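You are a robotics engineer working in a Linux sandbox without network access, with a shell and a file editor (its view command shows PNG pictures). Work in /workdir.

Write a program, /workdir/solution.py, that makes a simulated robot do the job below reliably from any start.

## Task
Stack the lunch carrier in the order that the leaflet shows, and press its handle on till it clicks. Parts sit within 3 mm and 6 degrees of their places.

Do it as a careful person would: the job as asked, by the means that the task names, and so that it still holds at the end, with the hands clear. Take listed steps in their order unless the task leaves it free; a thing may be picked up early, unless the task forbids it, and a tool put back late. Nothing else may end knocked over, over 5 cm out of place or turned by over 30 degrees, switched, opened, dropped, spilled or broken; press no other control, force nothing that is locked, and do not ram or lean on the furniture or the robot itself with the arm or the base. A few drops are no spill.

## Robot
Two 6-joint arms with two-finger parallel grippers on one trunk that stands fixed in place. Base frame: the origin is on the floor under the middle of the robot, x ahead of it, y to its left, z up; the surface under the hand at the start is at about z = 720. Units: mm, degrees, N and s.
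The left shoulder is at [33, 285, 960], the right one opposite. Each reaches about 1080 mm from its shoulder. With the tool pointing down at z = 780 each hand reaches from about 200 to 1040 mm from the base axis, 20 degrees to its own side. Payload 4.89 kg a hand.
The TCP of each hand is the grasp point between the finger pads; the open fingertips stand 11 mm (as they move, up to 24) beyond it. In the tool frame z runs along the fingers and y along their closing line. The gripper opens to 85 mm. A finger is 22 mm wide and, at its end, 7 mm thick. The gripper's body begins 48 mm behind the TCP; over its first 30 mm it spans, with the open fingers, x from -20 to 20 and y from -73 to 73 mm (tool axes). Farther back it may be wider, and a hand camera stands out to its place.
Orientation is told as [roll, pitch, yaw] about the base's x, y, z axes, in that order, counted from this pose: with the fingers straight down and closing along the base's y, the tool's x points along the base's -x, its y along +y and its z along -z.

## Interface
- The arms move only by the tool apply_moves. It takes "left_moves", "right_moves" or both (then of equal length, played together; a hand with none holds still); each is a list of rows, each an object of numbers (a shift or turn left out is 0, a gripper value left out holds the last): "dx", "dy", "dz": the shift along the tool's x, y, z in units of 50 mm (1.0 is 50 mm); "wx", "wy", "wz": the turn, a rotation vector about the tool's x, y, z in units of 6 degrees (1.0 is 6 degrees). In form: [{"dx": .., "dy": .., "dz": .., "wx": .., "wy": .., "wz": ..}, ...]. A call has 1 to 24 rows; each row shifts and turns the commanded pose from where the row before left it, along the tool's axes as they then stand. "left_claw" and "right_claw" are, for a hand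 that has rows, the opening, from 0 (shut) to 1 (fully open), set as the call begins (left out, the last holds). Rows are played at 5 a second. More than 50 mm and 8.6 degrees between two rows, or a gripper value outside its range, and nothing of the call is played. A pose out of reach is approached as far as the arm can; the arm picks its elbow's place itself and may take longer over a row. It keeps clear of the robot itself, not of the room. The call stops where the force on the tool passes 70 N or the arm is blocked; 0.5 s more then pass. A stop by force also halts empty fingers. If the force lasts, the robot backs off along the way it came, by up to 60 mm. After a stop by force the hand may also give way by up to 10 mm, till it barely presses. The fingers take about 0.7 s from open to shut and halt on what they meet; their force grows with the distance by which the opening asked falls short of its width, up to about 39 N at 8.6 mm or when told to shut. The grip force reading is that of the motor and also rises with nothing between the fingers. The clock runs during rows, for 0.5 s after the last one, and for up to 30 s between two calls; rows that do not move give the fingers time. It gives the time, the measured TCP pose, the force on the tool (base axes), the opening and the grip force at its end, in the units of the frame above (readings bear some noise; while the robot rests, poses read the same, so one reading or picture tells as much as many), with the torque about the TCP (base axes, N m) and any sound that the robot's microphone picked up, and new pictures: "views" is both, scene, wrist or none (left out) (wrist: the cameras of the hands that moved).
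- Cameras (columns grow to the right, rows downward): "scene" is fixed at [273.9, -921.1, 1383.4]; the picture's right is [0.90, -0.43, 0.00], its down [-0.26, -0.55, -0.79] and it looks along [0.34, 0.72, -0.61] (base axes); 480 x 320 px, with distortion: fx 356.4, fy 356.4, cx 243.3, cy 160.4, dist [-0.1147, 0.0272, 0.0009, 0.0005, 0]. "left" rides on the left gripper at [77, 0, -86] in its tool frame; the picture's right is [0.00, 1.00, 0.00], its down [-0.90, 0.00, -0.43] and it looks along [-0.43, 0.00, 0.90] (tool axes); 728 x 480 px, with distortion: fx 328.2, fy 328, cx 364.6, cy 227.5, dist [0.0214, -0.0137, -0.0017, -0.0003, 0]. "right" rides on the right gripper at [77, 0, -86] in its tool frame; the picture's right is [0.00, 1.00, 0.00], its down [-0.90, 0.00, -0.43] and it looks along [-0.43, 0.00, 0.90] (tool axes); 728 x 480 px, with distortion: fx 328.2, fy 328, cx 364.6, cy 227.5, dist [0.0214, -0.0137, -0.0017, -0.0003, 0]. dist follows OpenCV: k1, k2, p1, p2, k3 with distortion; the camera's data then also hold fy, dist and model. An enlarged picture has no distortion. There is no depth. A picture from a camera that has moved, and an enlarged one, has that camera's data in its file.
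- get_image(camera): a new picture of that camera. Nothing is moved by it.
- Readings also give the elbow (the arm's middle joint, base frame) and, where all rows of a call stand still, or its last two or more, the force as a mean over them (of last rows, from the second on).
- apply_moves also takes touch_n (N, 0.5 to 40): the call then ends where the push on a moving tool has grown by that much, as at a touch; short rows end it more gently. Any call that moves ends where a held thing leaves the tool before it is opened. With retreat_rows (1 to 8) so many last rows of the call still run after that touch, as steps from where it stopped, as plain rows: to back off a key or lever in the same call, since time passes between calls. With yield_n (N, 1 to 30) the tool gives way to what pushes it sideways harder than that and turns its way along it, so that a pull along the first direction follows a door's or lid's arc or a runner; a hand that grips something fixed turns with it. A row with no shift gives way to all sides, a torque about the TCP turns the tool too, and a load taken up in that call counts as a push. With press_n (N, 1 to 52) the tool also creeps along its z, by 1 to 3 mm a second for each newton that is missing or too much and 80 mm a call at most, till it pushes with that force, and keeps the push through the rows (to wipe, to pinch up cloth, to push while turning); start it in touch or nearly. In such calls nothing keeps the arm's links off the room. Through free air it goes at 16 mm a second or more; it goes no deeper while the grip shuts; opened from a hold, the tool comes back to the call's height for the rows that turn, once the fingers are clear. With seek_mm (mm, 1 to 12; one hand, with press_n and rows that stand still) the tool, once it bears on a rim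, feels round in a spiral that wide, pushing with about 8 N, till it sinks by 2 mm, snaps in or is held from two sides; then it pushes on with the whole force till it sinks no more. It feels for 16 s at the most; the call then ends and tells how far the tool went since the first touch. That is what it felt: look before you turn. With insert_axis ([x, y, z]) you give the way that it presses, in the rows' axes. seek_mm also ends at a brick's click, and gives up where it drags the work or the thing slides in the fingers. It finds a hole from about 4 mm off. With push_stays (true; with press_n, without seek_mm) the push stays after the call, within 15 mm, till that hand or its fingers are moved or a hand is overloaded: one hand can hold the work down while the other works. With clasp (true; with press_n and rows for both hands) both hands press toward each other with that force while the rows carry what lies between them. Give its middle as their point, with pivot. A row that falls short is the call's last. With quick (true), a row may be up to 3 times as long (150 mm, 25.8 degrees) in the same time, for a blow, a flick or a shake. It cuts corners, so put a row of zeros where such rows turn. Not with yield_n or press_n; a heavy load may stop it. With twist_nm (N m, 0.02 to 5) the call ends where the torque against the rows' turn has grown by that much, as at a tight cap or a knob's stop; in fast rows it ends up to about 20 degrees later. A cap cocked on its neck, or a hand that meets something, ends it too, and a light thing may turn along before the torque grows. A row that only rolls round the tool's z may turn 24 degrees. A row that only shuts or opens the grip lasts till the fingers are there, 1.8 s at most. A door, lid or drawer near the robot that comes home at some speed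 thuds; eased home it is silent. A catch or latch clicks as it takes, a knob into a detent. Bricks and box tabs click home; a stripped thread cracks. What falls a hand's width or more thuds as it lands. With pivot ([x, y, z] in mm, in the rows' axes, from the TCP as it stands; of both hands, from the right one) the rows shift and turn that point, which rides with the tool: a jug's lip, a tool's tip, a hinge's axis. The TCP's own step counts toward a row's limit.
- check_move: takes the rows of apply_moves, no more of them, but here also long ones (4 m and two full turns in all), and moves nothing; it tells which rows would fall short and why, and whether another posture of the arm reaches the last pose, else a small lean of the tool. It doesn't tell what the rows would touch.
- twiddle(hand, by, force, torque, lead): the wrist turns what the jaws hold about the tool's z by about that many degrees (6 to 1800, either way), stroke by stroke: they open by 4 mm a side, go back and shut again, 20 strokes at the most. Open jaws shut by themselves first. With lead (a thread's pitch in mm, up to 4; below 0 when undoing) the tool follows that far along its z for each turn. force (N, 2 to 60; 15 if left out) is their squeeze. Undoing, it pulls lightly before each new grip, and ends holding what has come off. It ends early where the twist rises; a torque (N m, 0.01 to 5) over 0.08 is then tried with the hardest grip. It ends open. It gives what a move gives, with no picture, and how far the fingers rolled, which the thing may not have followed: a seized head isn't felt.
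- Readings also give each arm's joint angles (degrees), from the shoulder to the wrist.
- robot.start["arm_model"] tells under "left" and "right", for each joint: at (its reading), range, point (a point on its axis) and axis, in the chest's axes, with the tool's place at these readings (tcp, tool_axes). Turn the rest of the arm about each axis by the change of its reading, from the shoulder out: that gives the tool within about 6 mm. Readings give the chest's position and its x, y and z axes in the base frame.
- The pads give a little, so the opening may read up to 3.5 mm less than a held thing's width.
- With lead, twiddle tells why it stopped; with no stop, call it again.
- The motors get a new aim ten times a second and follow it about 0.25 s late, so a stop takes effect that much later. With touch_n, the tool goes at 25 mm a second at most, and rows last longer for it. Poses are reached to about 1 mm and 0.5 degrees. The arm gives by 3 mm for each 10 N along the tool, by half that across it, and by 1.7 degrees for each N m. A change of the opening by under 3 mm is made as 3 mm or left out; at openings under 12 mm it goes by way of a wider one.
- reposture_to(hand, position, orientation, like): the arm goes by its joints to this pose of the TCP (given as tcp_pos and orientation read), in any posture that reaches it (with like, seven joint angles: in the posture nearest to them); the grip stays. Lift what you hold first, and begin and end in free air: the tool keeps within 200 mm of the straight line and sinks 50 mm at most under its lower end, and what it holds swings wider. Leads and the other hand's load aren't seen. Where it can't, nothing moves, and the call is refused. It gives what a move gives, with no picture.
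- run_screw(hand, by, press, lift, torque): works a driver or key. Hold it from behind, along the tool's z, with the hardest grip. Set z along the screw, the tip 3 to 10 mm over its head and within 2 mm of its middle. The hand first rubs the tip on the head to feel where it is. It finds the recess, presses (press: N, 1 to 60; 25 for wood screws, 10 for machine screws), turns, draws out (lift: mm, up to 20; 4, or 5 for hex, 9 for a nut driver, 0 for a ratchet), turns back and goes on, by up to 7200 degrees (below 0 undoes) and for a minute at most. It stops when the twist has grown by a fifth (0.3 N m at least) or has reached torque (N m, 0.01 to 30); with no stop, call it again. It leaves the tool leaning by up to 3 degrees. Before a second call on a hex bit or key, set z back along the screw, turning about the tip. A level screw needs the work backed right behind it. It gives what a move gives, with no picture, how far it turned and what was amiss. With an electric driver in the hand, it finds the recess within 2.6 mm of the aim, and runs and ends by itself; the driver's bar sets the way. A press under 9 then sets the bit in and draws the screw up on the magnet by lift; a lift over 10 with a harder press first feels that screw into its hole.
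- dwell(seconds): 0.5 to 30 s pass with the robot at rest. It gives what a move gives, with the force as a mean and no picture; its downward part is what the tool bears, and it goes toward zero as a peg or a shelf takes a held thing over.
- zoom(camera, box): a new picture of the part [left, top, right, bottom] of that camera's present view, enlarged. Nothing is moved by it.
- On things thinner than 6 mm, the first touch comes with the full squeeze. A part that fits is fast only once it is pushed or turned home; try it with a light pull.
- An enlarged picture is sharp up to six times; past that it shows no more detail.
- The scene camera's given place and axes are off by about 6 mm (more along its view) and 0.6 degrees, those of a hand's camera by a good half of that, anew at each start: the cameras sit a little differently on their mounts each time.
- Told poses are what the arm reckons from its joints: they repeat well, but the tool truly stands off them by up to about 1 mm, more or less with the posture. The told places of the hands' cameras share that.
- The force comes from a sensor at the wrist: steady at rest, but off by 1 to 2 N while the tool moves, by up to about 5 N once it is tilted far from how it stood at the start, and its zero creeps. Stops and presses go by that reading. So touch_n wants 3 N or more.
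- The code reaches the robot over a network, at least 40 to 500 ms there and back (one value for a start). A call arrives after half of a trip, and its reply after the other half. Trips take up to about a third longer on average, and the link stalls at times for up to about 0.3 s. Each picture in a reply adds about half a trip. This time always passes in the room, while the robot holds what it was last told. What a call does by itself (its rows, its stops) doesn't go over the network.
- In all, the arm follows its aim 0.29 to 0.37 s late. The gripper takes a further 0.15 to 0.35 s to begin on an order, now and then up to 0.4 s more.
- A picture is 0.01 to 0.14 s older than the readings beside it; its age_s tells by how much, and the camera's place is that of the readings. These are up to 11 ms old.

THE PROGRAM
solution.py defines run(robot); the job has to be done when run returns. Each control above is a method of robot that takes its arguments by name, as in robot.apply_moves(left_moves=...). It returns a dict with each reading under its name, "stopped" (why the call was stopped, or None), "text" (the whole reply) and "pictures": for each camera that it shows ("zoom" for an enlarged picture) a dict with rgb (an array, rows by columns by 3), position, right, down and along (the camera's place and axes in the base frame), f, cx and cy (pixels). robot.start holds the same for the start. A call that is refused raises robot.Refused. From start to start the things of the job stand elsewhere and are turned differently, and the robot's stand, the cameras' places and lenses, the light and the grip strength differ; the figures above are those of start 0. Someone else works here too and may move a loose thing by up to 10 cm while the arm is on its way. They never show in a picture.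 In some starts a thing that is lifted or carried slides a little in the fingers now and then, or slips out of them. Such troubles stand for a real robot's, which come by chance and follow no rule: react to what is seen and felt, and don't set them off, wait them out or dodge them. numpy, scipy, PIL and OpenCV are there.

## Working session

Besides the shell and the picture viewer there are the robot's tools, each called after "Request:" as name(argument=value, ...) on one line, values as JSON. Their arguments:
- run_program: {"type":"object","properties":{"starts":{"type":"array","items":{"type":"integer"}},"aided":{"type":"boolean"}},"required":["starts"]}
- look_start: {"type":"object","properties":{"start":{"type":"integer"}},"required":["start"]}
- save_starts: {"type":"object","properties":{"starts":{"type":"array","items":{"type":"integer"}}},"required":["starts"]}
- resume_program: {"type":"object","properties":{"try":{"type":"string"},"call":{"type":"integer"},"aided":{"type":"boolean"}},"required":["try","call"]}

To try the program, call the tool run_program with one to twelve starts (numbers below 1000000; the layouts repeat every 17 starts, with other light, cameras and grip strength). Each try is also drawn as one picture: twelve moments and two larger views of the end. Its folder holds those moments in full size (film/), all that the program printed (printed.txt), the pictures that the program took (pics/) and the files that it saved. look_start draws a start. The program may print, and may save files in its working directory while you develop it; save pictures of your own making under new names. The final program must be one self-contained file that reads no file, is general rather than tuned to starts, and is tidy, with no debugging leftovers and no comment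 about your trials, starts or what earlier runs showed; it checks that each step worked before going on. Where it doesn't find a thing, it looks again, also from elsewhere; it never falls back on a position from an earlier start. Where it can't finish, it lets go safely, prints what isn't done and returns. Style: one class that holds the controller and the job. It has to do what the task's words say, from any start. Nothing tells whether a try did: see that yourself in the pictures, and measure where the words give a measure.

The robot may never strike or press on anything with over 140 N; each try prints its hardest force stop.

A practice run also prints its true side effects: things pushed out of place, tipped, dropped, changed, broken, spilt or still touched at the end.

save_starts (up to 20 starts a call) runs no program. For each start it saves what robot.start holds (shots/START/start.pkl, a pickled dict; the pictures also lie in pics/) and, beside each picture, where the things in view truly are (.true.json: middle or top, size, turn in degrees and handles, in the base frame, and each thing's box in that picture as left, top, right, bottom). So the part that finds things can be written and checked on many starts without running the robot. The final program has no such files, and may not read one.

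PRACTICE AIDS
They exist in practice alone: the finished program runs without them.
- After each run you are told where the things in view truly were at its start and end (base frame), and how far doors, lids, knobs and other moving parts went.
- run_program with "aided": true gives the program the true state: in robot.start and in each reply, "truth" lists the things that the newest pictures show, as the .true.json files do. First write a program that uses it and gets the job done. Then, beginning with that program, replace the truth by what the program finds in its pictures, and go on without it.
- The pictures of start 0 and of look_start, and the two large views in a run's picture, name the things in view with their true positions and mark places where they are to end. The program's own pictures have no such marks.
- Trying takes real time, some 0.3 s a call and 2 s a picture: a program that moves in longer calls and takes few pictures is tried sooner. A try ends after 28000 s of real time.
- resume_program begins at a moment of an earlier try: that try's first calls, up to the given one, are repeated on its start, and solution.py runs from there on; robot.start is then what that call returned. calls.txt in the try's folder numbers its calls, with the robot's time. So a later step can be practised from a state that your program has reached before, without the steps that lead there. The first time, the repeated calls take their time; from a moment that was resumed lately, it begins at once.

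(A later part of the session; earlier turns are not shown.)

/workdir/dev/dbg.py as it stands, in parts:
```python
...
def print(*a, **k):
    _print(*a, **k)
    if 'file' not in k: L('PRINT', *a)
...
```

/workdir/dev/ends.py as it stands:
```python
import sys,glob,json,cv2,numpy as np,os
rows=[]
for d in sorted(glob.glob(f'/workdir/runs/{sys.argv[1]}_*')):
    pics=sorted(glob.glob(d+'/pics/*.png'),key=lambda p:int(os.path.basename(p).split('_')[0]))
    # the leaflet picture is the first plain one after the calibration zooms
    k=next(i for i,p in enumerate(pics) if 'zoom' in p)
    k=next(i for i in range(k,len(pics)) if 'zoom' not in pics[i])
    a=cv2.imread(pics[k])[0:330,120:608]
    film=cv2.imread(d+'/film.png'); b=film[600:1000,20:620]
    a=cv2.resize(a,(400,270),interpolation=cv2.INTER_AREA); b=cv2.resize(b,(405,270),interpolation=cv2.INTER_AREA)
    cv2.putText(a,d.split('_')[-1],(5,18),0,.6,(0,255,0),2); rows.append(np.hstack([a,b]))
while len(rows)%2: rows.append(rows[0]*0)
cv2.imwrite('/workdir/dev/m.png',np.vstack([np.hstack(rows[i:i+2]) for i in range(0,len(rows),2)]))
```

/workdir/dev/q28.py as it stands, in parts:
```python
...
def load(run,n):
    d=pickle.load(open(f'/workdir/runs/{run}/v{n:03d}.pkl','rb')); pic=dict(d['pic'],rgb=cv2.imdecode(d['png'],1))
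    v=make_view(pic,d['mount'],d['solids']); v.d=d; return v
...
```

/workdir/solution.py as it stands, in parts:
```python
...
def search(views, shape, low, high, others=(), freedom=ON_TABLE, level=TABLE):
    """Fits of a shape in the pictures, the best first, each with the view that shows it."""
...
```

View /workdir/dev/m.png

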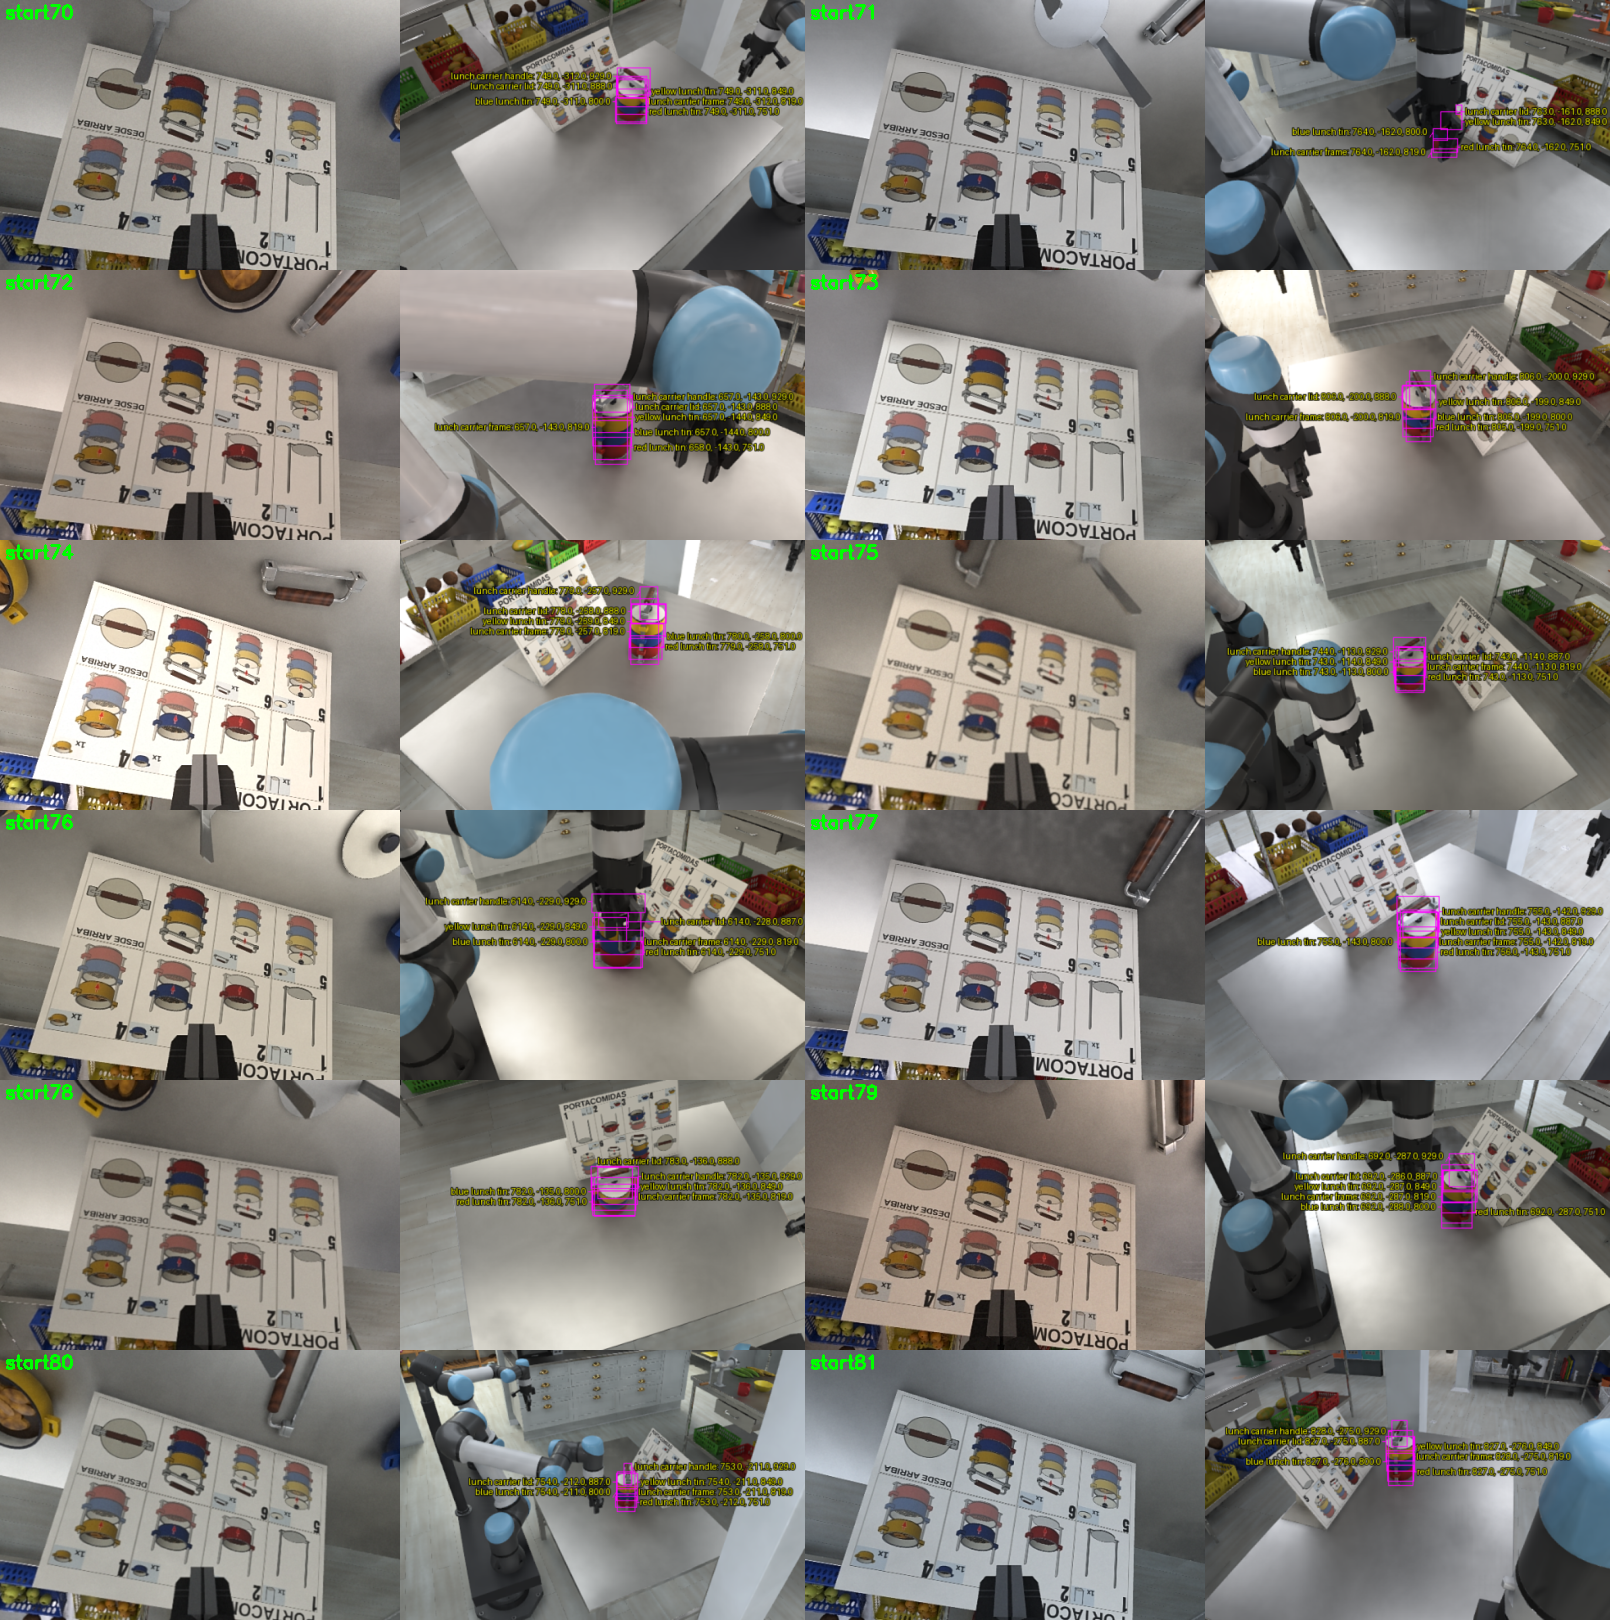

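View /workdir/runs/023_start74/film.png

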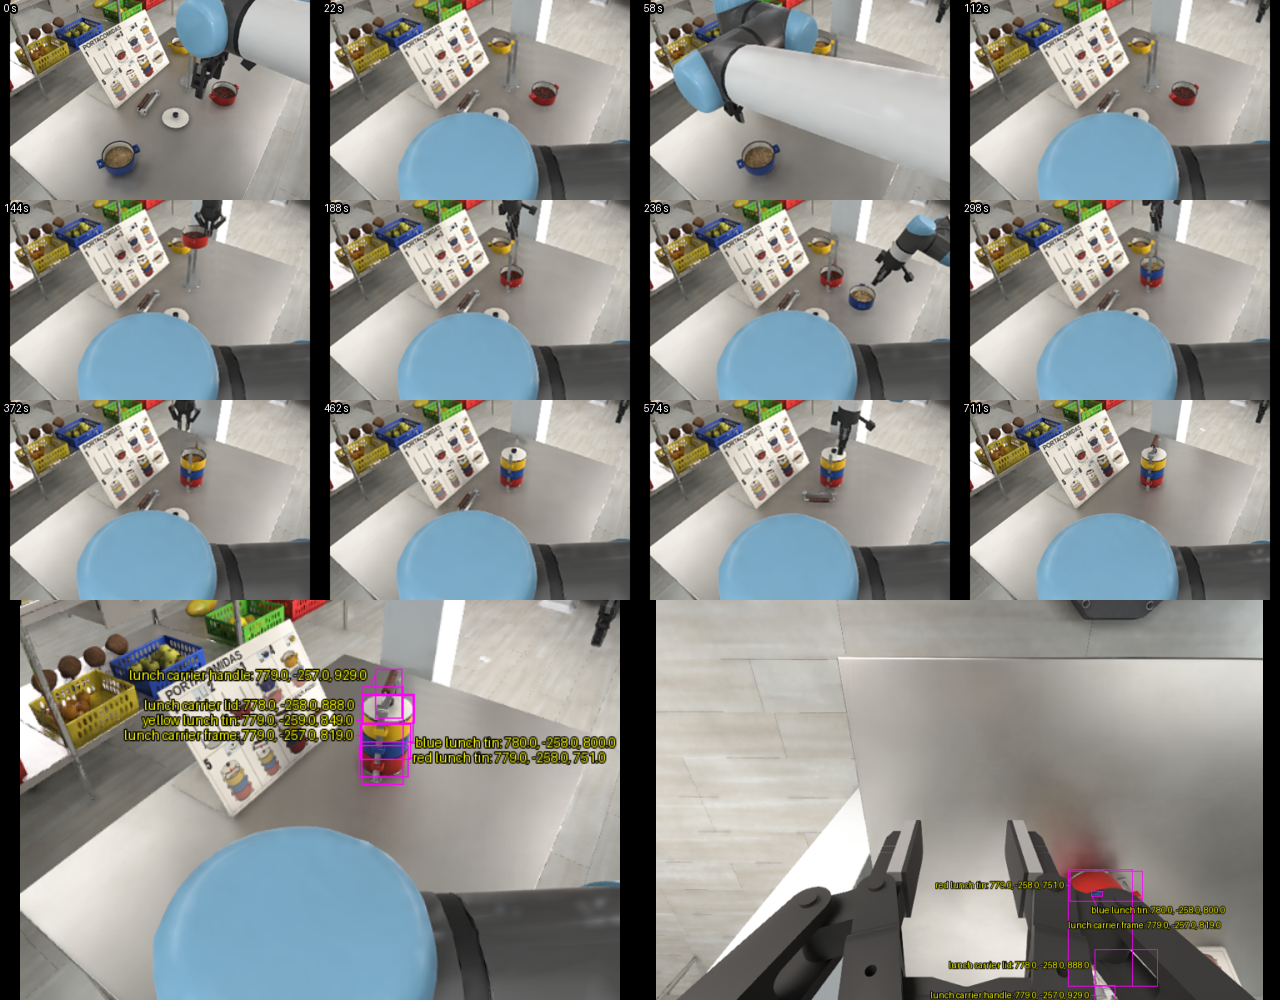

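Request:
run_program(starts=[82,83,84,85,86,87,88,89,90,91,92,93])

```text
start 82: the program ran to its end; ended at 509 s after 242 calls; force stops 0; side effects: none; picture: runs/024_start82/film.png
truly, at the start (base frame, mm): lunch carrier frame middle [587.0, -254.0, 819.0], turned 91.0 degrees; red lunch tin middle [761.0, -330.0, 747.0], turned 140.0 degrees; blue lunch tin middle [712.0, 222.0, 747.0], turned -34.0 degrees; yellow lunch tin middle [691.0, -602.0, 747.0], turned -133.0 degrees; lunch carrier lid middle [564.0, 32.0, 736.0], turned 15.0 degrees; lunch carrier handle middle [783.0, -87.0, 732.0], turned -82.0 degrees
truly, at the end (base frame, mm): lunch carrier frame middle [588.0, -252.0, 819.0], turned 91.0 degrees; red lunch tin middle [588.0, -251.0, 751.0], turned 91.0 degrees; blue lunch tin middle [587.0, -251.0, 800.0], turned -89.0 degrees; yellow lunch tin middle [588.0, -251.0, 849.0], turned -89.0 degrees; lunch carrier lid middle [588.0, -251.0, 887.0], turned -40.0 degrees; lunch carrier handle middle [588.0, -252.0, 929.0], turned 91.0 degrees
Trouble: the lid is no longer where it was.
Trouble: the lid slipped out of the right hand.
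Trouble: the lid slipped out of the right hand.
Done: red, blue, yellow, lid, handle are stacked, and the handle holds.

start 83: the program ran to its end; ended at 447 s after 220 calls; force stops 0; side effects: none; picture: runs/024_start83/film.png
truly, at the start (base frame, mm): lunch carrier frame middle [859.0, -224.0, 819.0], turned -64.0 degrees; red lunch tin middle [655.0, -446.0, 747.0], turned -51.0 degrees; blue lunch tin middle [827.0, 228.0, 747.0], turned -29.0 degrees; yellow lunch tin middle [859.0, -610.0, 747.0], turned 28.0 degrees; lunch carrier lid middle [626.0, -241.0, 736.0], turned 147.0 degrees; lunch carrier handle middle [692.0, -47.0, 732.0], turned 50.0 degrees
truly, at the end (base frame, mm): lunch carrier frame middle [857.0, -224.0, 819.0], turned -63.0 degrees; red lunch tin middle [857.0, -223.0, 751.0], turned -63.0 degrees; blue lunch tin middle [856.0, -223.0, 800.0], turned -63.0 degrees; yellow lunch tin middle [858.0, -222.0, 849.0], turned 117.0 degrees; lunch carrier lid middle [858.0, -223.0, 887.0], turned 145.0 degrees; lunch carrier handle middle [857.0, -224.0, 929.0], turned -63.0 degrees
Done: red, blue, yellow, lid, handle are stacked, and the handle holds.

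start 84: the program ran to its end; ended at 452 s after 203 calls; force stops 0; side effects: none; picture: runs/024_start84/film.png
truly, at the start (base frame, mm): lunch carrier frame middle [673.0, -184.0, 819.0], turned 158.0 degrees; red lunch tin middle [715.0, -520.0, 747.0], turned 107.0 degrees; blue lunch tin middle [886.0, 148.0, 747.0], turned 90.0 degrees; yellow lunch tin middle [943.0, -537.0, 747.0], turned -87.0 degrees; lunch carrier lid middle [684.0, 63.0, 736.0], turned -175.0 degrees; lunch carrier handle middle [839.0, -90.0, 732.0], turned -94.0 degrees
truly, at the end (base frame, mm): lunch carrier frame middle [675.0, -184.0, 819.0], turned 159.0 degrees; red lunch tin middle [675.0, -185.0, 751.0], turned 159.0 degrees; blue lunch tin middle [675.0, -184.0, 800.0], turned -21.0 degrees; yellow lunch tin middle [674.0, -185.0, 849.0], turned -20.0 degrees; lunch carrier lid middle [675.0, -184.0, 887.0], turned 165.0 degrees; lunch carrier handle middle [675.0, -184.0, 929.0], turned -20.0 degrees
Done: red, blue, yellow, lid, handle are stacked, and the handle holds.

start 85: the program ran to its end; ended at 452 s after 211 calls; force stops 0; side effects: none; picture: runs/024_start85/film.png
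truly, at the start (base frame, mm): lunch carrier frame middle [791.0, -211.0, 819.0], turned -150.0 degrees; red lunch tin middle [586.0, -283.0, 747.0], turned -121.0 degrees; blue lunch tin middle [805.0, 66.0, 747.0], turned 28.0 degrees; yellow lunch tin middle [695.0, -519.0, 747.0], turned 49.0 degrees; lunch carrier lid middle [591.0, -17.0, 736.0], turned 177.0 degrees; lunch carrier handle middle [814.0, -73.0, 745.0], turned -16.0 degrees
truly, at the end (base frame, mm): lunch carrier frame middle [791.0, -209.0, 819.0], turned -149.0 degrees; red lunch tin middle [790.0, -209.0, 751.0], turned -149.0 degrees; blue lunch tin middle [791.0, -208.0, 800.0], turned 31.0 degrees; yellow lunch tin middle [790.0, -210.0, 849.0], turned 30.0 degrees; lunch carrier lid middle [791.0, -210.0, 887.0], turned 147.0 degrees; lunch carrier handle middle [791.0, -209.0, 929.0], turned 31.0 degrees
Trouble: the blue slipped out of the right hand.
Done: red, blue, yellow, lid, handle are stacked, and the handle holds.

start 86: the program ran to its end; ended at 863 s after 352 calls; force stops 0; side effects: none; picture: runs/024_start86/film.png
truly, at the start (base frame, mm): lunch carrier frame middle [756.0, -235.0, 819.0], turned 163.0 degrees; red lunch tin middle [636.0, -453.0, 747.0], turned -159.0 degrees; blue lunch tin middle [557.0, 64.0, 747.0], turned 125.0 degrees; yellow lunch tin middle [909.0, -499.0, 747.0], turned -86.0 degrees; lunch carrier lid middle [764.0, -15.0, 736.0], turned 48.0 degrees; lunch carrier handle middle [604.0, -242.0, 732.0], turned -88.0 degrees; leaflet middle [1004.0, -164.0, 853.0], turned -93.0 degrees
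truly, at the end (base frame, mm): lunch carrier frame middle [758.0, -234.0, 819.0], turned 165.0 degrees; red lunch tin middle [757.0, -234.0, 751.0], turned 165.0 degrees; blue lunch tin middle [759.0, -233.0, 800.0], turned 165.0 degrees; yellow lunch tin middle [759.0, -233.0, 849.0], turned -15.0 degrees; lunch carrier lid middle [758.0, -232.0, 887.0], turned 26.0 degrees; lunch carrier handle middle [758.0, -234.0, 929.0], turned 165.0 degrees
Trouble: the yellow slipped out of the right hand.
Trouble: the lid slipped out of the right hand.
Trouble: the handle slipped out of the left hand.
Trouble: the handle slipped out of the left hand.
Trouble: the handle does not go on.
Trouble: the handle slipped out of the right hand.
Done: red, blue, yellow, lid, handle are stacked, and the handle holds.

start 87: the program ran to its end; ended at 628 s after 249 calls; force stops 0; side effects: none; picture: runs/024_start87/film.png
truly, at the start (base frame, mm): lunch carrier frame middle [749.0, -312.0, 819.0], turned 6.0 degrees; red lunch tin middle [564.0, -351.0, 747.0], turned -168.0 degrees; blue lunch tin middle [819.0, 130.0, 747.0], turned 6.0 degrees; yellow lunch tin middle [692.0, -556.0, 747.0], turned -159.0 degrees; lunch carrier lid middle [566.0, 125.0, 736.0], turned 128.0 degrees; lunch carrier handle middle [609.0, -111.0, 732.0], turned 141.0 degrees
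truly, at the end (base frame, mm): lunch carrier frame middle [749.0, -312.0, 819.0], turned 5.0 degrees; red lunch tin middle [749.0, -311.0, 751.0], turned -175.0 degrees; blue lunch tin middle [750.0, -312.0, 800.0], turned 5.0 degrees; yellow lunch tin middle [750.0, -312.0, 849.0], turned -175.0 degrees; lunch carrier lid middle [750.0, -312.0, 887.0], turned 98.0 degrees; lunch carrier handle middle [749.0, -312.0, 929.0], turned 5.0 degrees
Trouble: the blue slipped out of the right hand.
Trouble: the yellow slipped out of the right hand.
Trouble: the lid slipped out of the right hand.
Done: red, blue, yellow, lid, handle are stacked, and the handle holds.

start 88: the program ran to its end; ended at 500 s after 212 calls; force stops 0; side effects: none; picture: runs/024_start88/film.png
truly, at the start (base frame, mm): lunch carrier frame middle [764.0, -163.0, 819.0], turned -115.0 degrees; red lunch tin middle [526.0, -406.0, 747.0], turned 113.0 degrees; blue lunch tin middle [743.0, 266.0, 747.0], turned -177.0 degrees; yellow lunch tin middle [744.0, -543.0, 747.0], turned 108.0 degrees; lunch carrier lid middle [528.0, -69.0, 736.0], turned -97.0 degrees; lunch carrier handle middle [709.0, 5.0, 732.0], turned 157.0 degrees
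truly, at the end (base frame, mm): lunch carrier frame middle [766.0, -162.0, 819.0], turned -115.0 degrees; red lunch tin middle [766.0, -162.0, 751.0], turned -114.0 degrees; blue lunch tin middle [765.0, -161.0, 800.0], turned 65.0 degrees; yellow lunch tin middle [766.0, -162.0, 849.0], turned -115.0 degrees; lunch carrier lid middle [766.0, -162.0, 888.0], turned -122.0 degrees; lunch carrier handle middle [766.0, -162.0, 929.0], turned 65.0 degrees
Trouble: the yellow is no longer where it was.
Done: red, blue, yellow, lid, handle are stacked, and the handle holds.

start 89: the program ran to its end; ended at 425 s after 205 calls; force stops 0; side effects: none; picture: runs/024_start89/film.png
truly, at the start (base frame, mm): lunch carrier frame middle [657.0, -144.0, 819.0], turned -166.0 degrees; red lunch tin middle [737.0, -392.0, 747.0], turned 2.0 degrees; blue lunch tin middle [910.0, 144.0, 747.0], turned -78.0 degrees; yellow lunch tin middle [844.0, -210.0, 747.0], turned -73.0 degrees; lunch carrier lid middle [602.0, 64.0, 736.0], turned 134.0 degrees; lunch carrier handle middle [849.0, -64.0, 745.0], turned -23.0 degrees
truly, at the end (base frame, mm): lunch carrier frame middle [659.0, -146.0, 819.0], turned -167.0 degrees; red lunch tin middle [658.0, -146.0, 751.0], turned 13.0 degrees; blue lunch tin middle [658.0, -146.0, 800.0], turned -167.0 degrees; yellow lunch tin middle [659.0, -146.0, 849.0], turned -167.0 degrees; lunch carrier lid middle [659.0, -146.0, 888.0], turned 117.0 degrees; lunch carrier handle middle [659.0, -146.0, 929.0], turned 13.0 degrees
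Done: red, blue, yellow, lid, handle are stacked, and the handle holds.

start 90: the program ran to its end; ended at 505 s after 232 calls; force stops 0; side effects: none; picture: runs/024_start90/film.png
truly, at the start (base frame, mm): lunch carrier frame middle [809.0, -201.0, 819.0], turned 88.0 degrees; red lunch tin middle [623.0, -291.0, 747.0], turned 118.0 degrees; blue lunch tin middle [903.0, 203.0, 747.0], turned 42.0 degrees; yellow lunch tin middle [840.0, -448.0, 747.0], turned -158.0 degrees; lunch carrier lid middle [645.0, -109.0, 736.0], turned -104.0 degrees; lunch carrier handle middle [759.0, 54.0, 732.0], turned 178.0 degrees
truly, at the end (base frame, mm): lunch carrier frame middle [810.0, -200.0, 819.0], turned 87.0 degrees; red lunch tin middle [809.0, -199.0, 751.0], turned 87.0 degrees; blue lunch tin middle [810.0, -200.0, 800.0], turned 87.0 degrees; yellow lunch tin middle [811.0, -200.0, 849.0], turned -93.0 degrees; lunch carrier lid middle [811.0, -201.0, 887.0], turned -136.0 degrees; lunch carrier handle middle [810.0, -200.0, 929.0], turned 86.0 degrees
Trouble: the lid is no longer where it was.
Done: red, blue, yellow, lid, handle are stacked, and the handle holds.

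start 91: the program ran to its end; ended at 598 s after 254 calls; force stops 0; side effects: none; picture: runs/024_start91/film.png
truly, at the start (base frame, mm): lunch carrier frame middle [782.0, -256.0, 819.0], turned 106.0 degrees; red lunch tin middle [601.0, -235.0, 747.0], turned -118.0 degrees; blue lunch tin middle [766.0, 277.0, 747.0], turned 62.0 degrees; yellow lunch tin middle [972.0, -482.0, 747.0], turned -136.0 degrees; lunch carrier lid middle [714.0, -9.0, 736.0], turned 127.0 degrees; lunch carrier handle middle [866.0, -17.0, 732.0], turned 99.0 degrees
truly, at the end (base frame, mm): lunch carrier frame middle [786.0, -253.0, 819.0], turned 106.0 degrees; red lunch tin middle [787.0, -253.0, 751.0], turned -74.0 degrees; blue lunch tin middle [786.0, -252.0, 800.0], turned 106.0 degrees; yellow lunch tin middle [787.0, -253.0, 849.0], turned -74.0 degrees; lunch carrier lid middle [786.0, -253.0, 888.0], turned 113.0 degrees; lunch carrier handle middle [786.0, -253.0, 929.0], turned 106.0 degrees
Trouble: the lid slipped out of the right hand.
Trouble: the handle slipped out of the left hand.
Done: red, blue, yellow, lid, handle are stacked, and the handle holds.

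start 92: the program ran to its end; ended at 498 s after 207 calls; force stops 0; side effects: none; picture: runs/024_start92/film.png
truly, at the start (base frame, mm): lunch carrier frame middle [744.0, -113.0, 819.0], turned -161.0 degrees; red lunch tin middle [543.0, -349.0, 747.0], turned 172.0 degrees; blue lunch tin middle [914.0, 231.0, 747.0], turned -70.0 degrees; yellow lunch tin middle [759.0, -466.0, 747.0], turned -125.0 degrees; lunch carrier lid middle [584.0, 93.0, 736.0], turned -105.0 degrees; lunch carrier handle middle [804.0, -253.0, 732.0], turned -11.0 degrees
truly, at the end (base frame, mm): lunch carrier frame middle [744.0, -113.0, 819.0], turned -161.0 degrees; red lunch tin middle [745.0, -114.0, 751.0], turned -161.0 degrees; blue lunch tin middle [744.0, -114.0, 800.0], turned -161.0 degrees; yellow lunch tin middle [745.0, -114.0, 849.0], turned -161.0 degrees; lunch carrier lid middle [745.0, -114.0, 887.0], turned -116.0 degrees; lunch carrier handle middle [744.0, -113.0, 929.0], turned -161.0 degrees
Done: red, blue, yellow, lid, handle are stacked, and the handle holds.

start 93: the program ran to its end; ended at 449 s after 204 calls; force stops 0; side effects: none; picture: runs/024_start93/film.png
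truly, at the start (base frame, mm): lunch carrier frame middle [613.0, -229.0, 819.0], turned 154.0 degrees; red lunch tin middle [476.0, -422.0, 747.0], turned -141.0 degrees; blue lunch tin middle [753.0, 174.0, 747.0], turned 82.0 degrees; yellow lunch tin middle [689.0, -537.0, 747.0], turned -114.0 degrees; lunch carrier lid middle [642.0, 2.0, 736.0], turned -67.0 degrees; lunch carrier handle middle [443.0, -25.0, 732.0], turned -177.0 degrees; leaflet middle [866.0, -205.0, 853.0], turned -91.0 degrees
truly, at the end (base frame, mm): lunch carrier frame middle [612.0, -230.0, 819.0], turned 154.0 degrees; red lunch tin middle [612.0, -230.0, 751.0], turned 154.0 degrees; blue lunch tin middle [612.0, -230.0, 800.0], turned -26.0 degrees; yellow lunch tin middle [612.0, -230.0, 849.0], turned -25.0 degrees; lunch carrier lid middle [613.0, -230.0, 887.0], turned -92.0 degrees; lunch carrier handle middle [612.0, -230.0, 929.0], turned -26.0 degrees
Done: red, blue, yellow, lid, handle are stacked, and the handle holds.
```

```bash
cd /workdir; python dev/ends.py 024; cmp solution.py runs/024_start93/solution.py && echo same file
for k in "slipped" "no longer" "does not go on"; do echo "$k: $(cat runs/02[34]_*/printed.txt | grep -c "$k") in $(grep -l "$k" runs/02[34]_*/printed.txt | wc -l) tries"; done
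cat runs/02[34]_*/printed.txt | grep Trouble | grep -v "slipped\|no longer"
python - <<'EOF'
import glob,re,pickle
for d in sorted(glob.glob('/workdir/runs/020_*')+glob.glob('/workdir/runs/019_*')):
    L=open(d+'/log.txt').read(); m=re.search(r'VIEW (\d+) \w+ t=\S+ by press_home',L)
    if not m: continue
    z=[[t['centre'][2] for t in pickle.load(open(f'{d}/v{n:03d}.pkl','rb'))['truth'] if 'handle' in t['name']] for n in (int(m[1])-1,int(m[1]))]
    print(d[-11:],'handle z before/after press',z,'snap' in L)
EOF
cat > dev/q29.py <<'EOF'
import glob,os,cv2,numpy as np,json
d='/workdir/runs/024_start86'; P=sorted(glob.glob(d+'/pics/*.png'),key=lambda p:int(os.path.basename(p).split('_')[0]))
S=[p for p in P if 'zoom' not in p and 'scene' not in p][-24:]
ims=[]
for p in S:
    im=cv2.resize(cv2.imread(p)[0:400,130:600],(282,240),interpolation=cv2.INTER_AREA); cv2.putText(im,os.path.basename(p)[:-4],(4,16),0,.55,(0,255,0),2); ims.append(im)
cv2.imwrite('/workdir/dev/m2.png',np.vstack([np.hstack(ims[i:i+6]) for i in range(0,24,6)]))
EOF
python dev/q29.py
```

```text
same file
slipped: 27 in 10 tries
no longer: 7 in 7 tries
does not go on: 1 in 1 tries
Trouble: the handle does not go on.
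019_start38 handle z before/after press [[931.0], [929.0]] True
019_start49 handle z before/after press [[931.0], [929.0]] True
019_start50 handle z before/after press [[931.0], [929.0]] True
019_start51 handle z before/after press [[931.0], [929.0]] True
019_start52 handle z before/after press [[931.0], [929.0]] True
019_start53 handle z before/after press [[931.0], [929.0]] True
019_start54 handle z before/after press [[931.0], [929.0]] True
019_start55 handle z before/after press [[931.0], [929.0]] True
019_start57 handle z before/after press [[931.0], [929.0]] True
019_start59 handle z before/after press [[931.0], [929.0]] True
020_start56 handle z before/after press [[931.0], [929.0]] True
020_start58 handle z before/after press [[931.0], [929.0]] True
020_start60 handle z before/after press [[931.0], [929.0]] True
020_start61 handle z before/after press [[931.0], [929.0]] True
020_start62 handle z before/after press [[931.0], [929.0]] True
020_start63 handle z before/after press [[931.0], [929.0]] True
020_start64 handle z before/after press [[931.0], [929.0]] True
020_start65 handle z before/after press [[931.0], [929.0]] True
020_start66 handle z before/after press [[931.0], [929.0]] True
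020_start67 handle z before/after press [[931.0], [929.0]] True
020_start68 handle z before/after press [[931.0], [929.0]] True
```

View /workdir/dev/m.png

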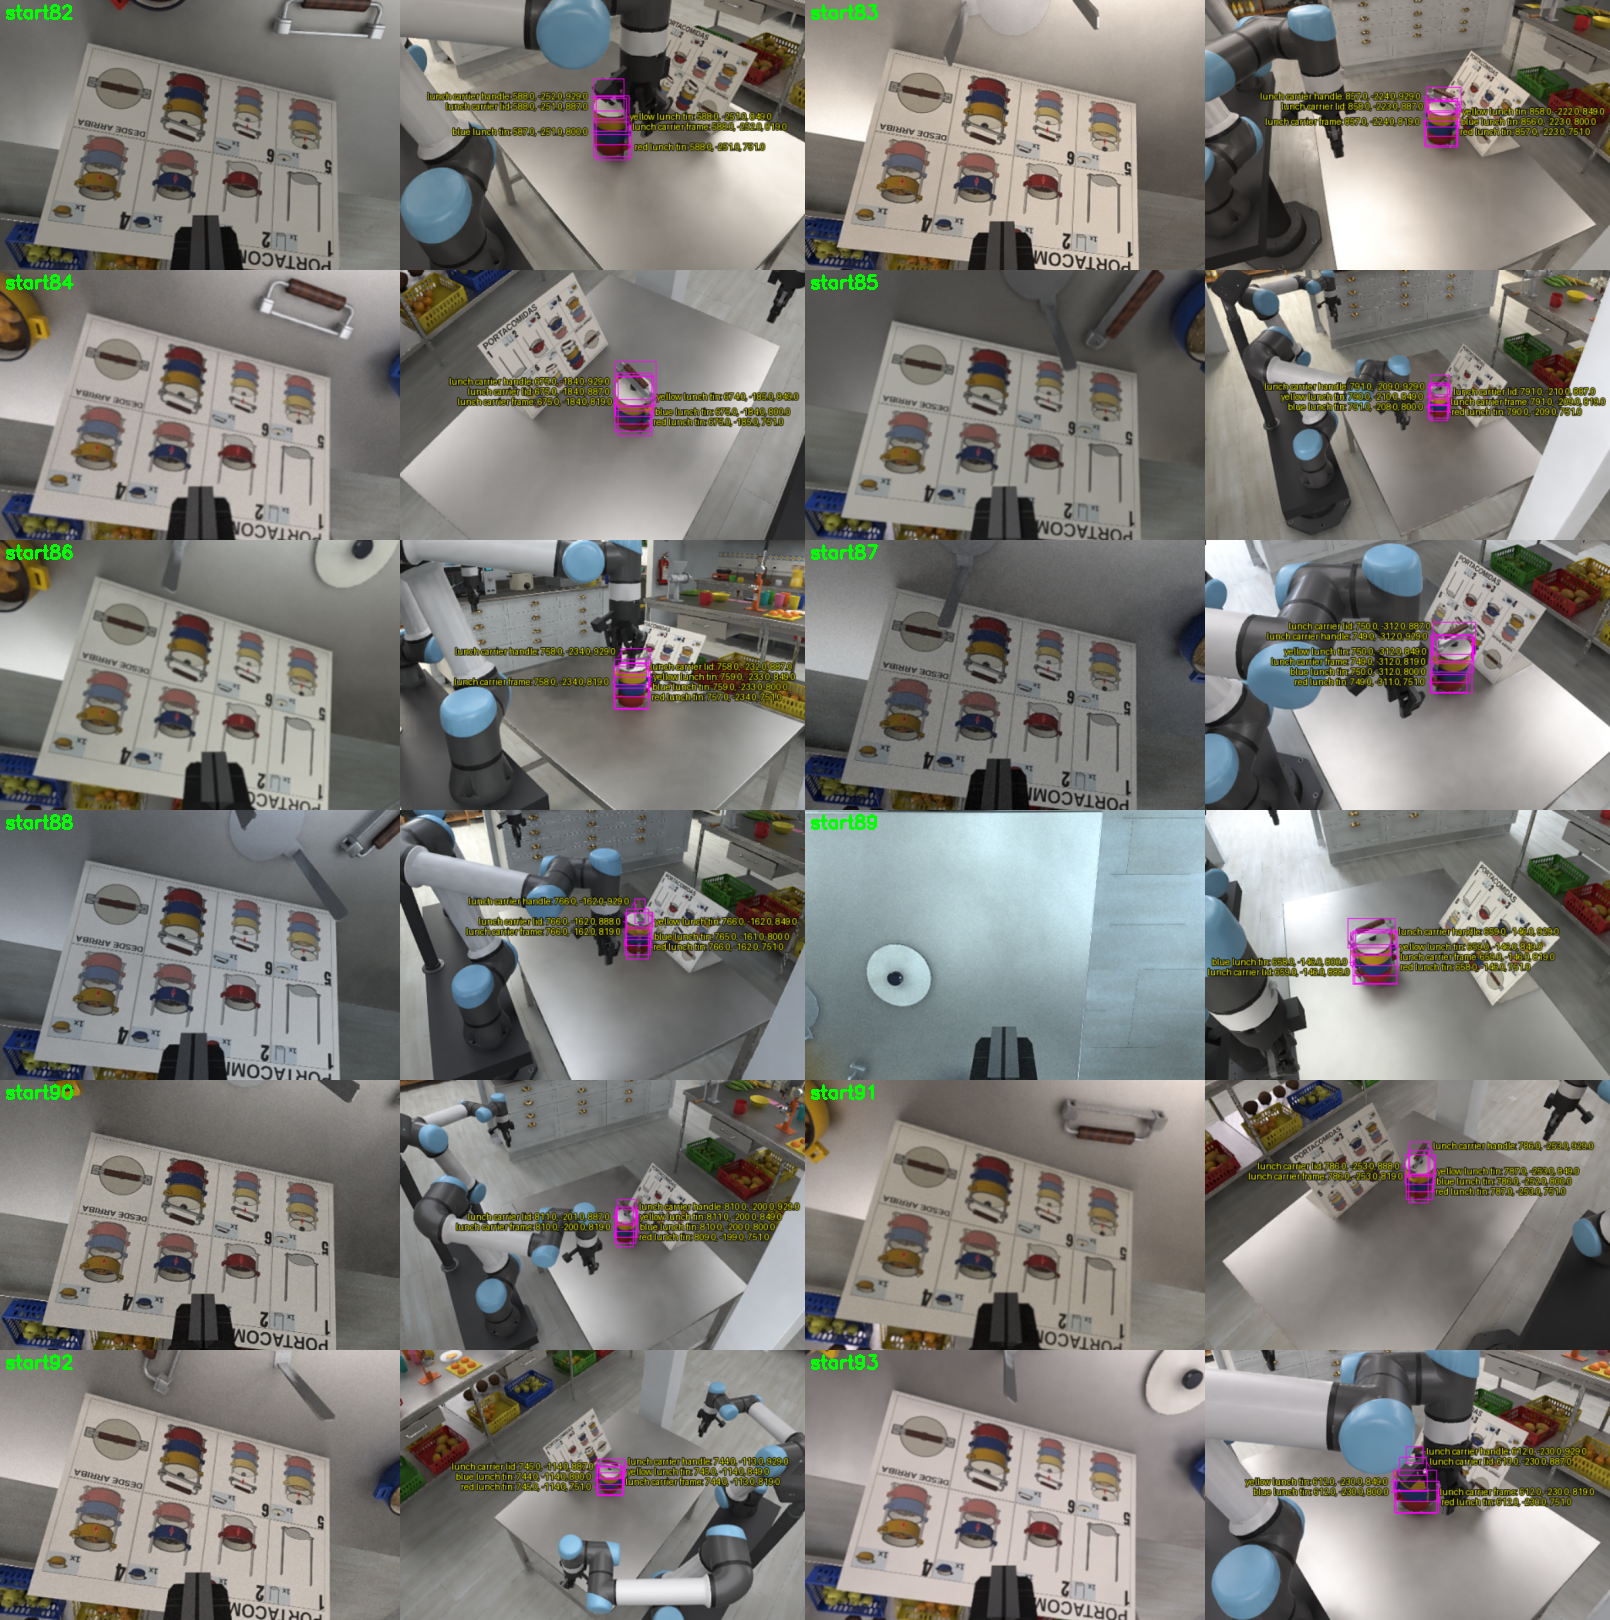

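View /workdir/dev/m2.png

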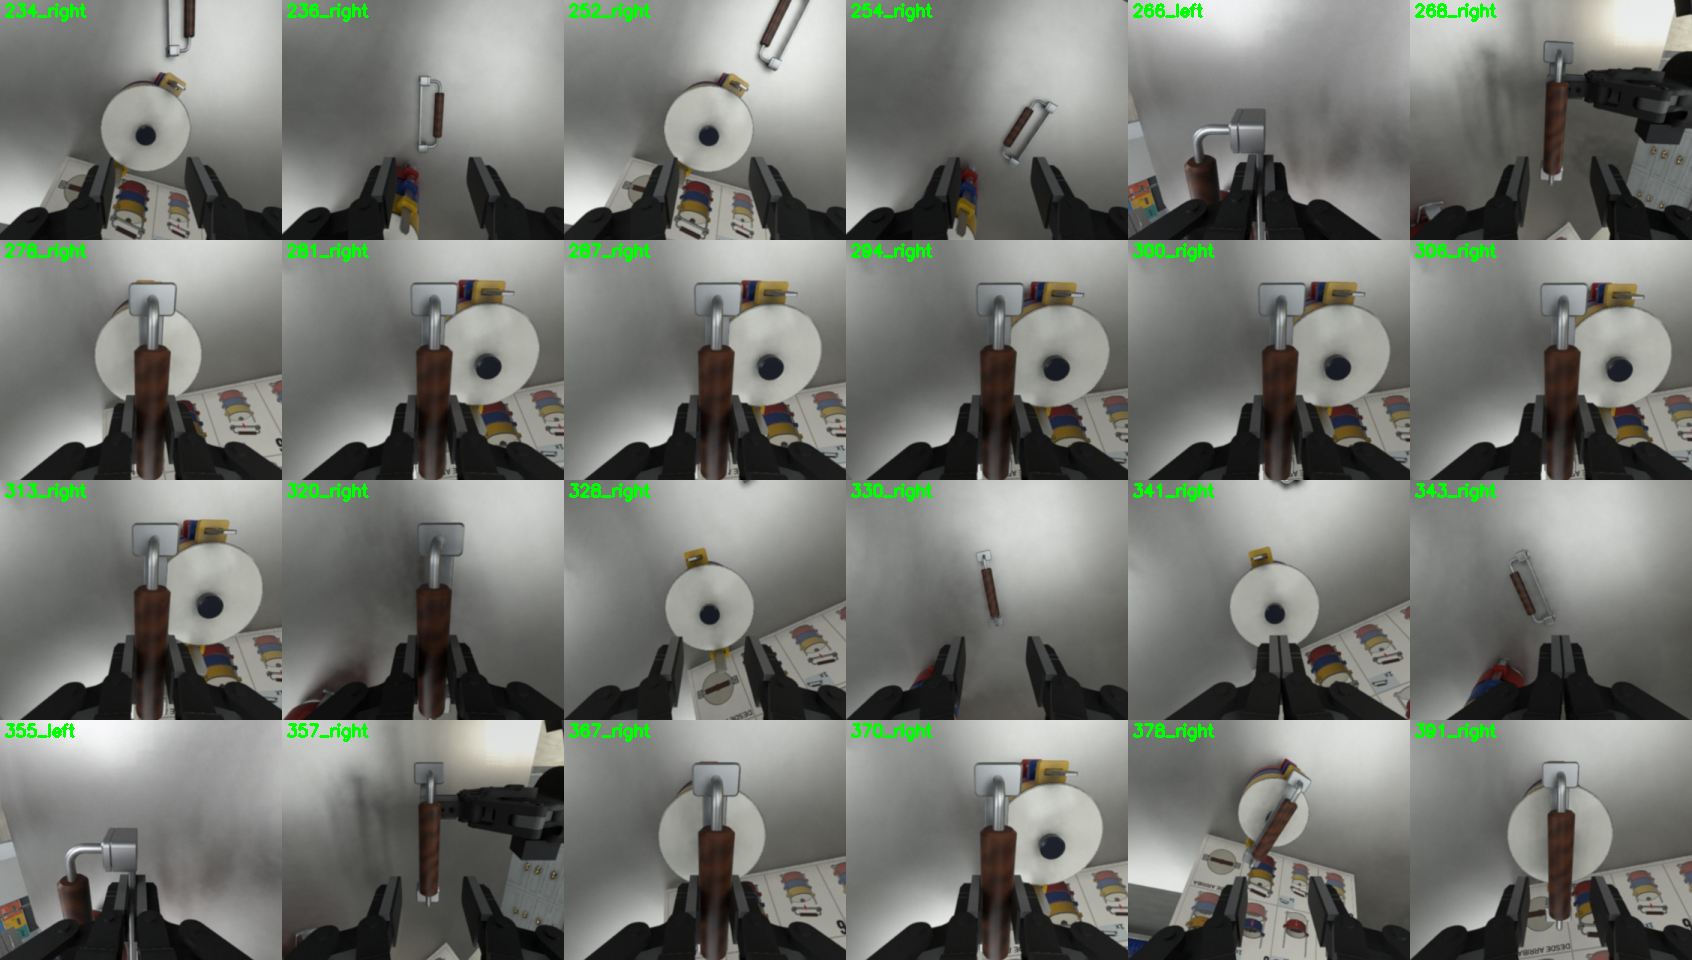

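```bash
cd /workdir; python - <<'EOF'
import glob,os,cv2,numpy as np
d='/workdir/runs/024_start89'; P=sorted(glob.glob(d+'/pics/*.png'),key=lambda p:int(os.path.basename(p).split('_')[0]))
k=next(i for i,p in enumerate(P) if 'zoom' in p); S=[p for p in P[k:] if 'zoom' not in p][:9]; ims=[]
for p in S:
    im=cv2.resize(cv2.imread(p),(485,320),interpolation=cv2.INTER_AREA); cv2.putText(im,os.path.basename(p)[:-4],(4,16),0,.55,(0,255,0),2); ims.append(im)
cv2.imwrite('/workdir/dev/m.png',np.vstack([np.hstack(ims[i:i+3]) for i in range(0,9,3)]))
EOF
cat src/[a-z]_*.py | cmp - solution.py && echo "solution.py is the final build"; tail -4 solution.py
```

```text
solution.py is the final build


def run(robot):
    LunchCarrierJob(robot).run()
```

View /workdir/dev/m.png

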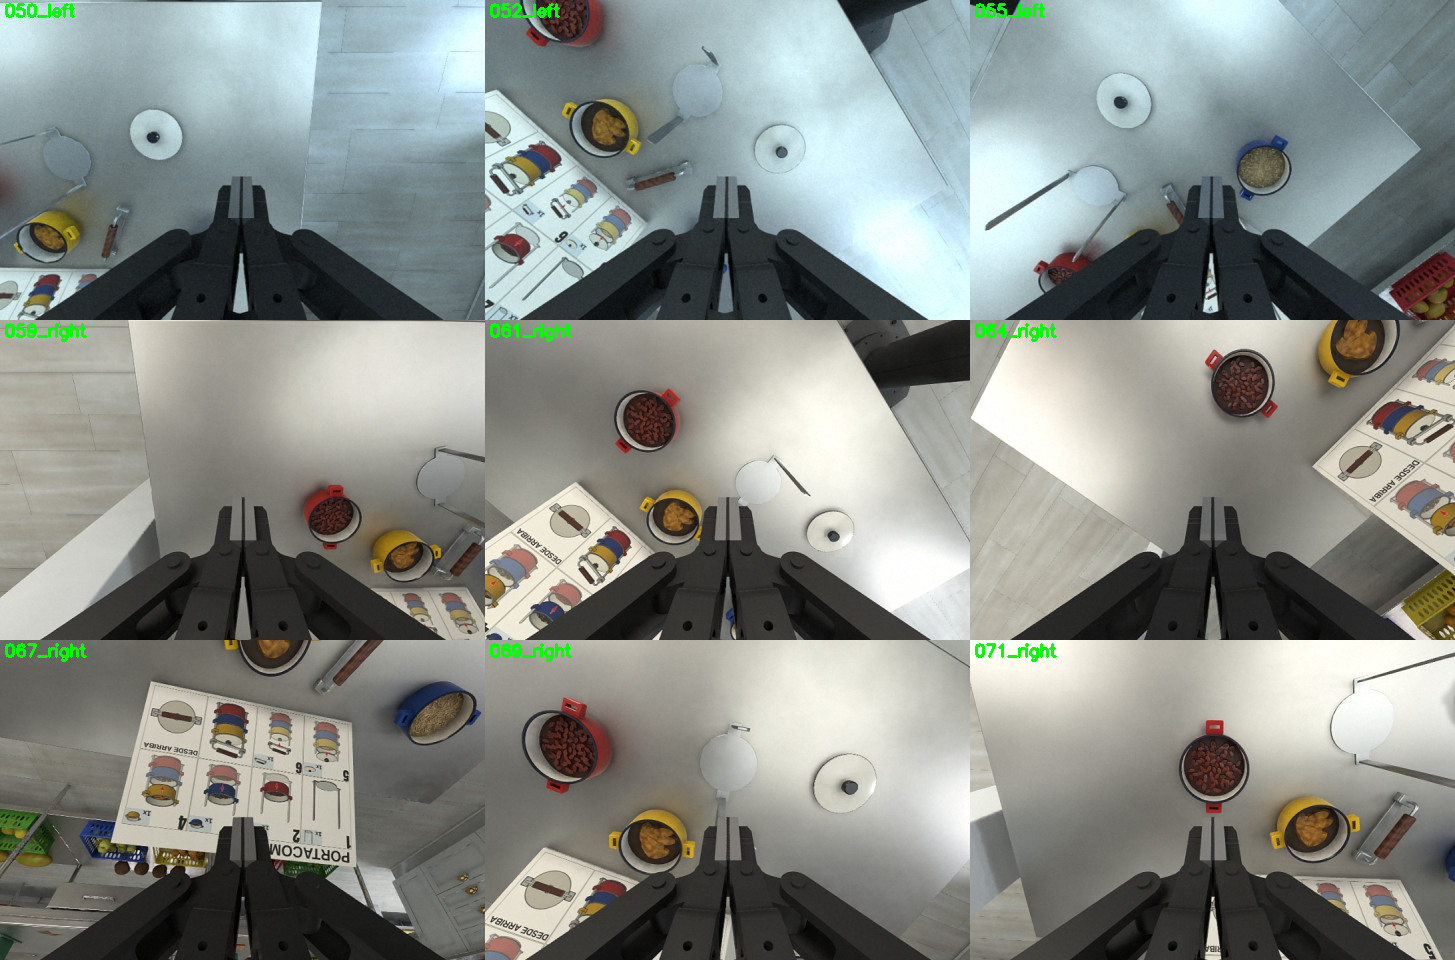

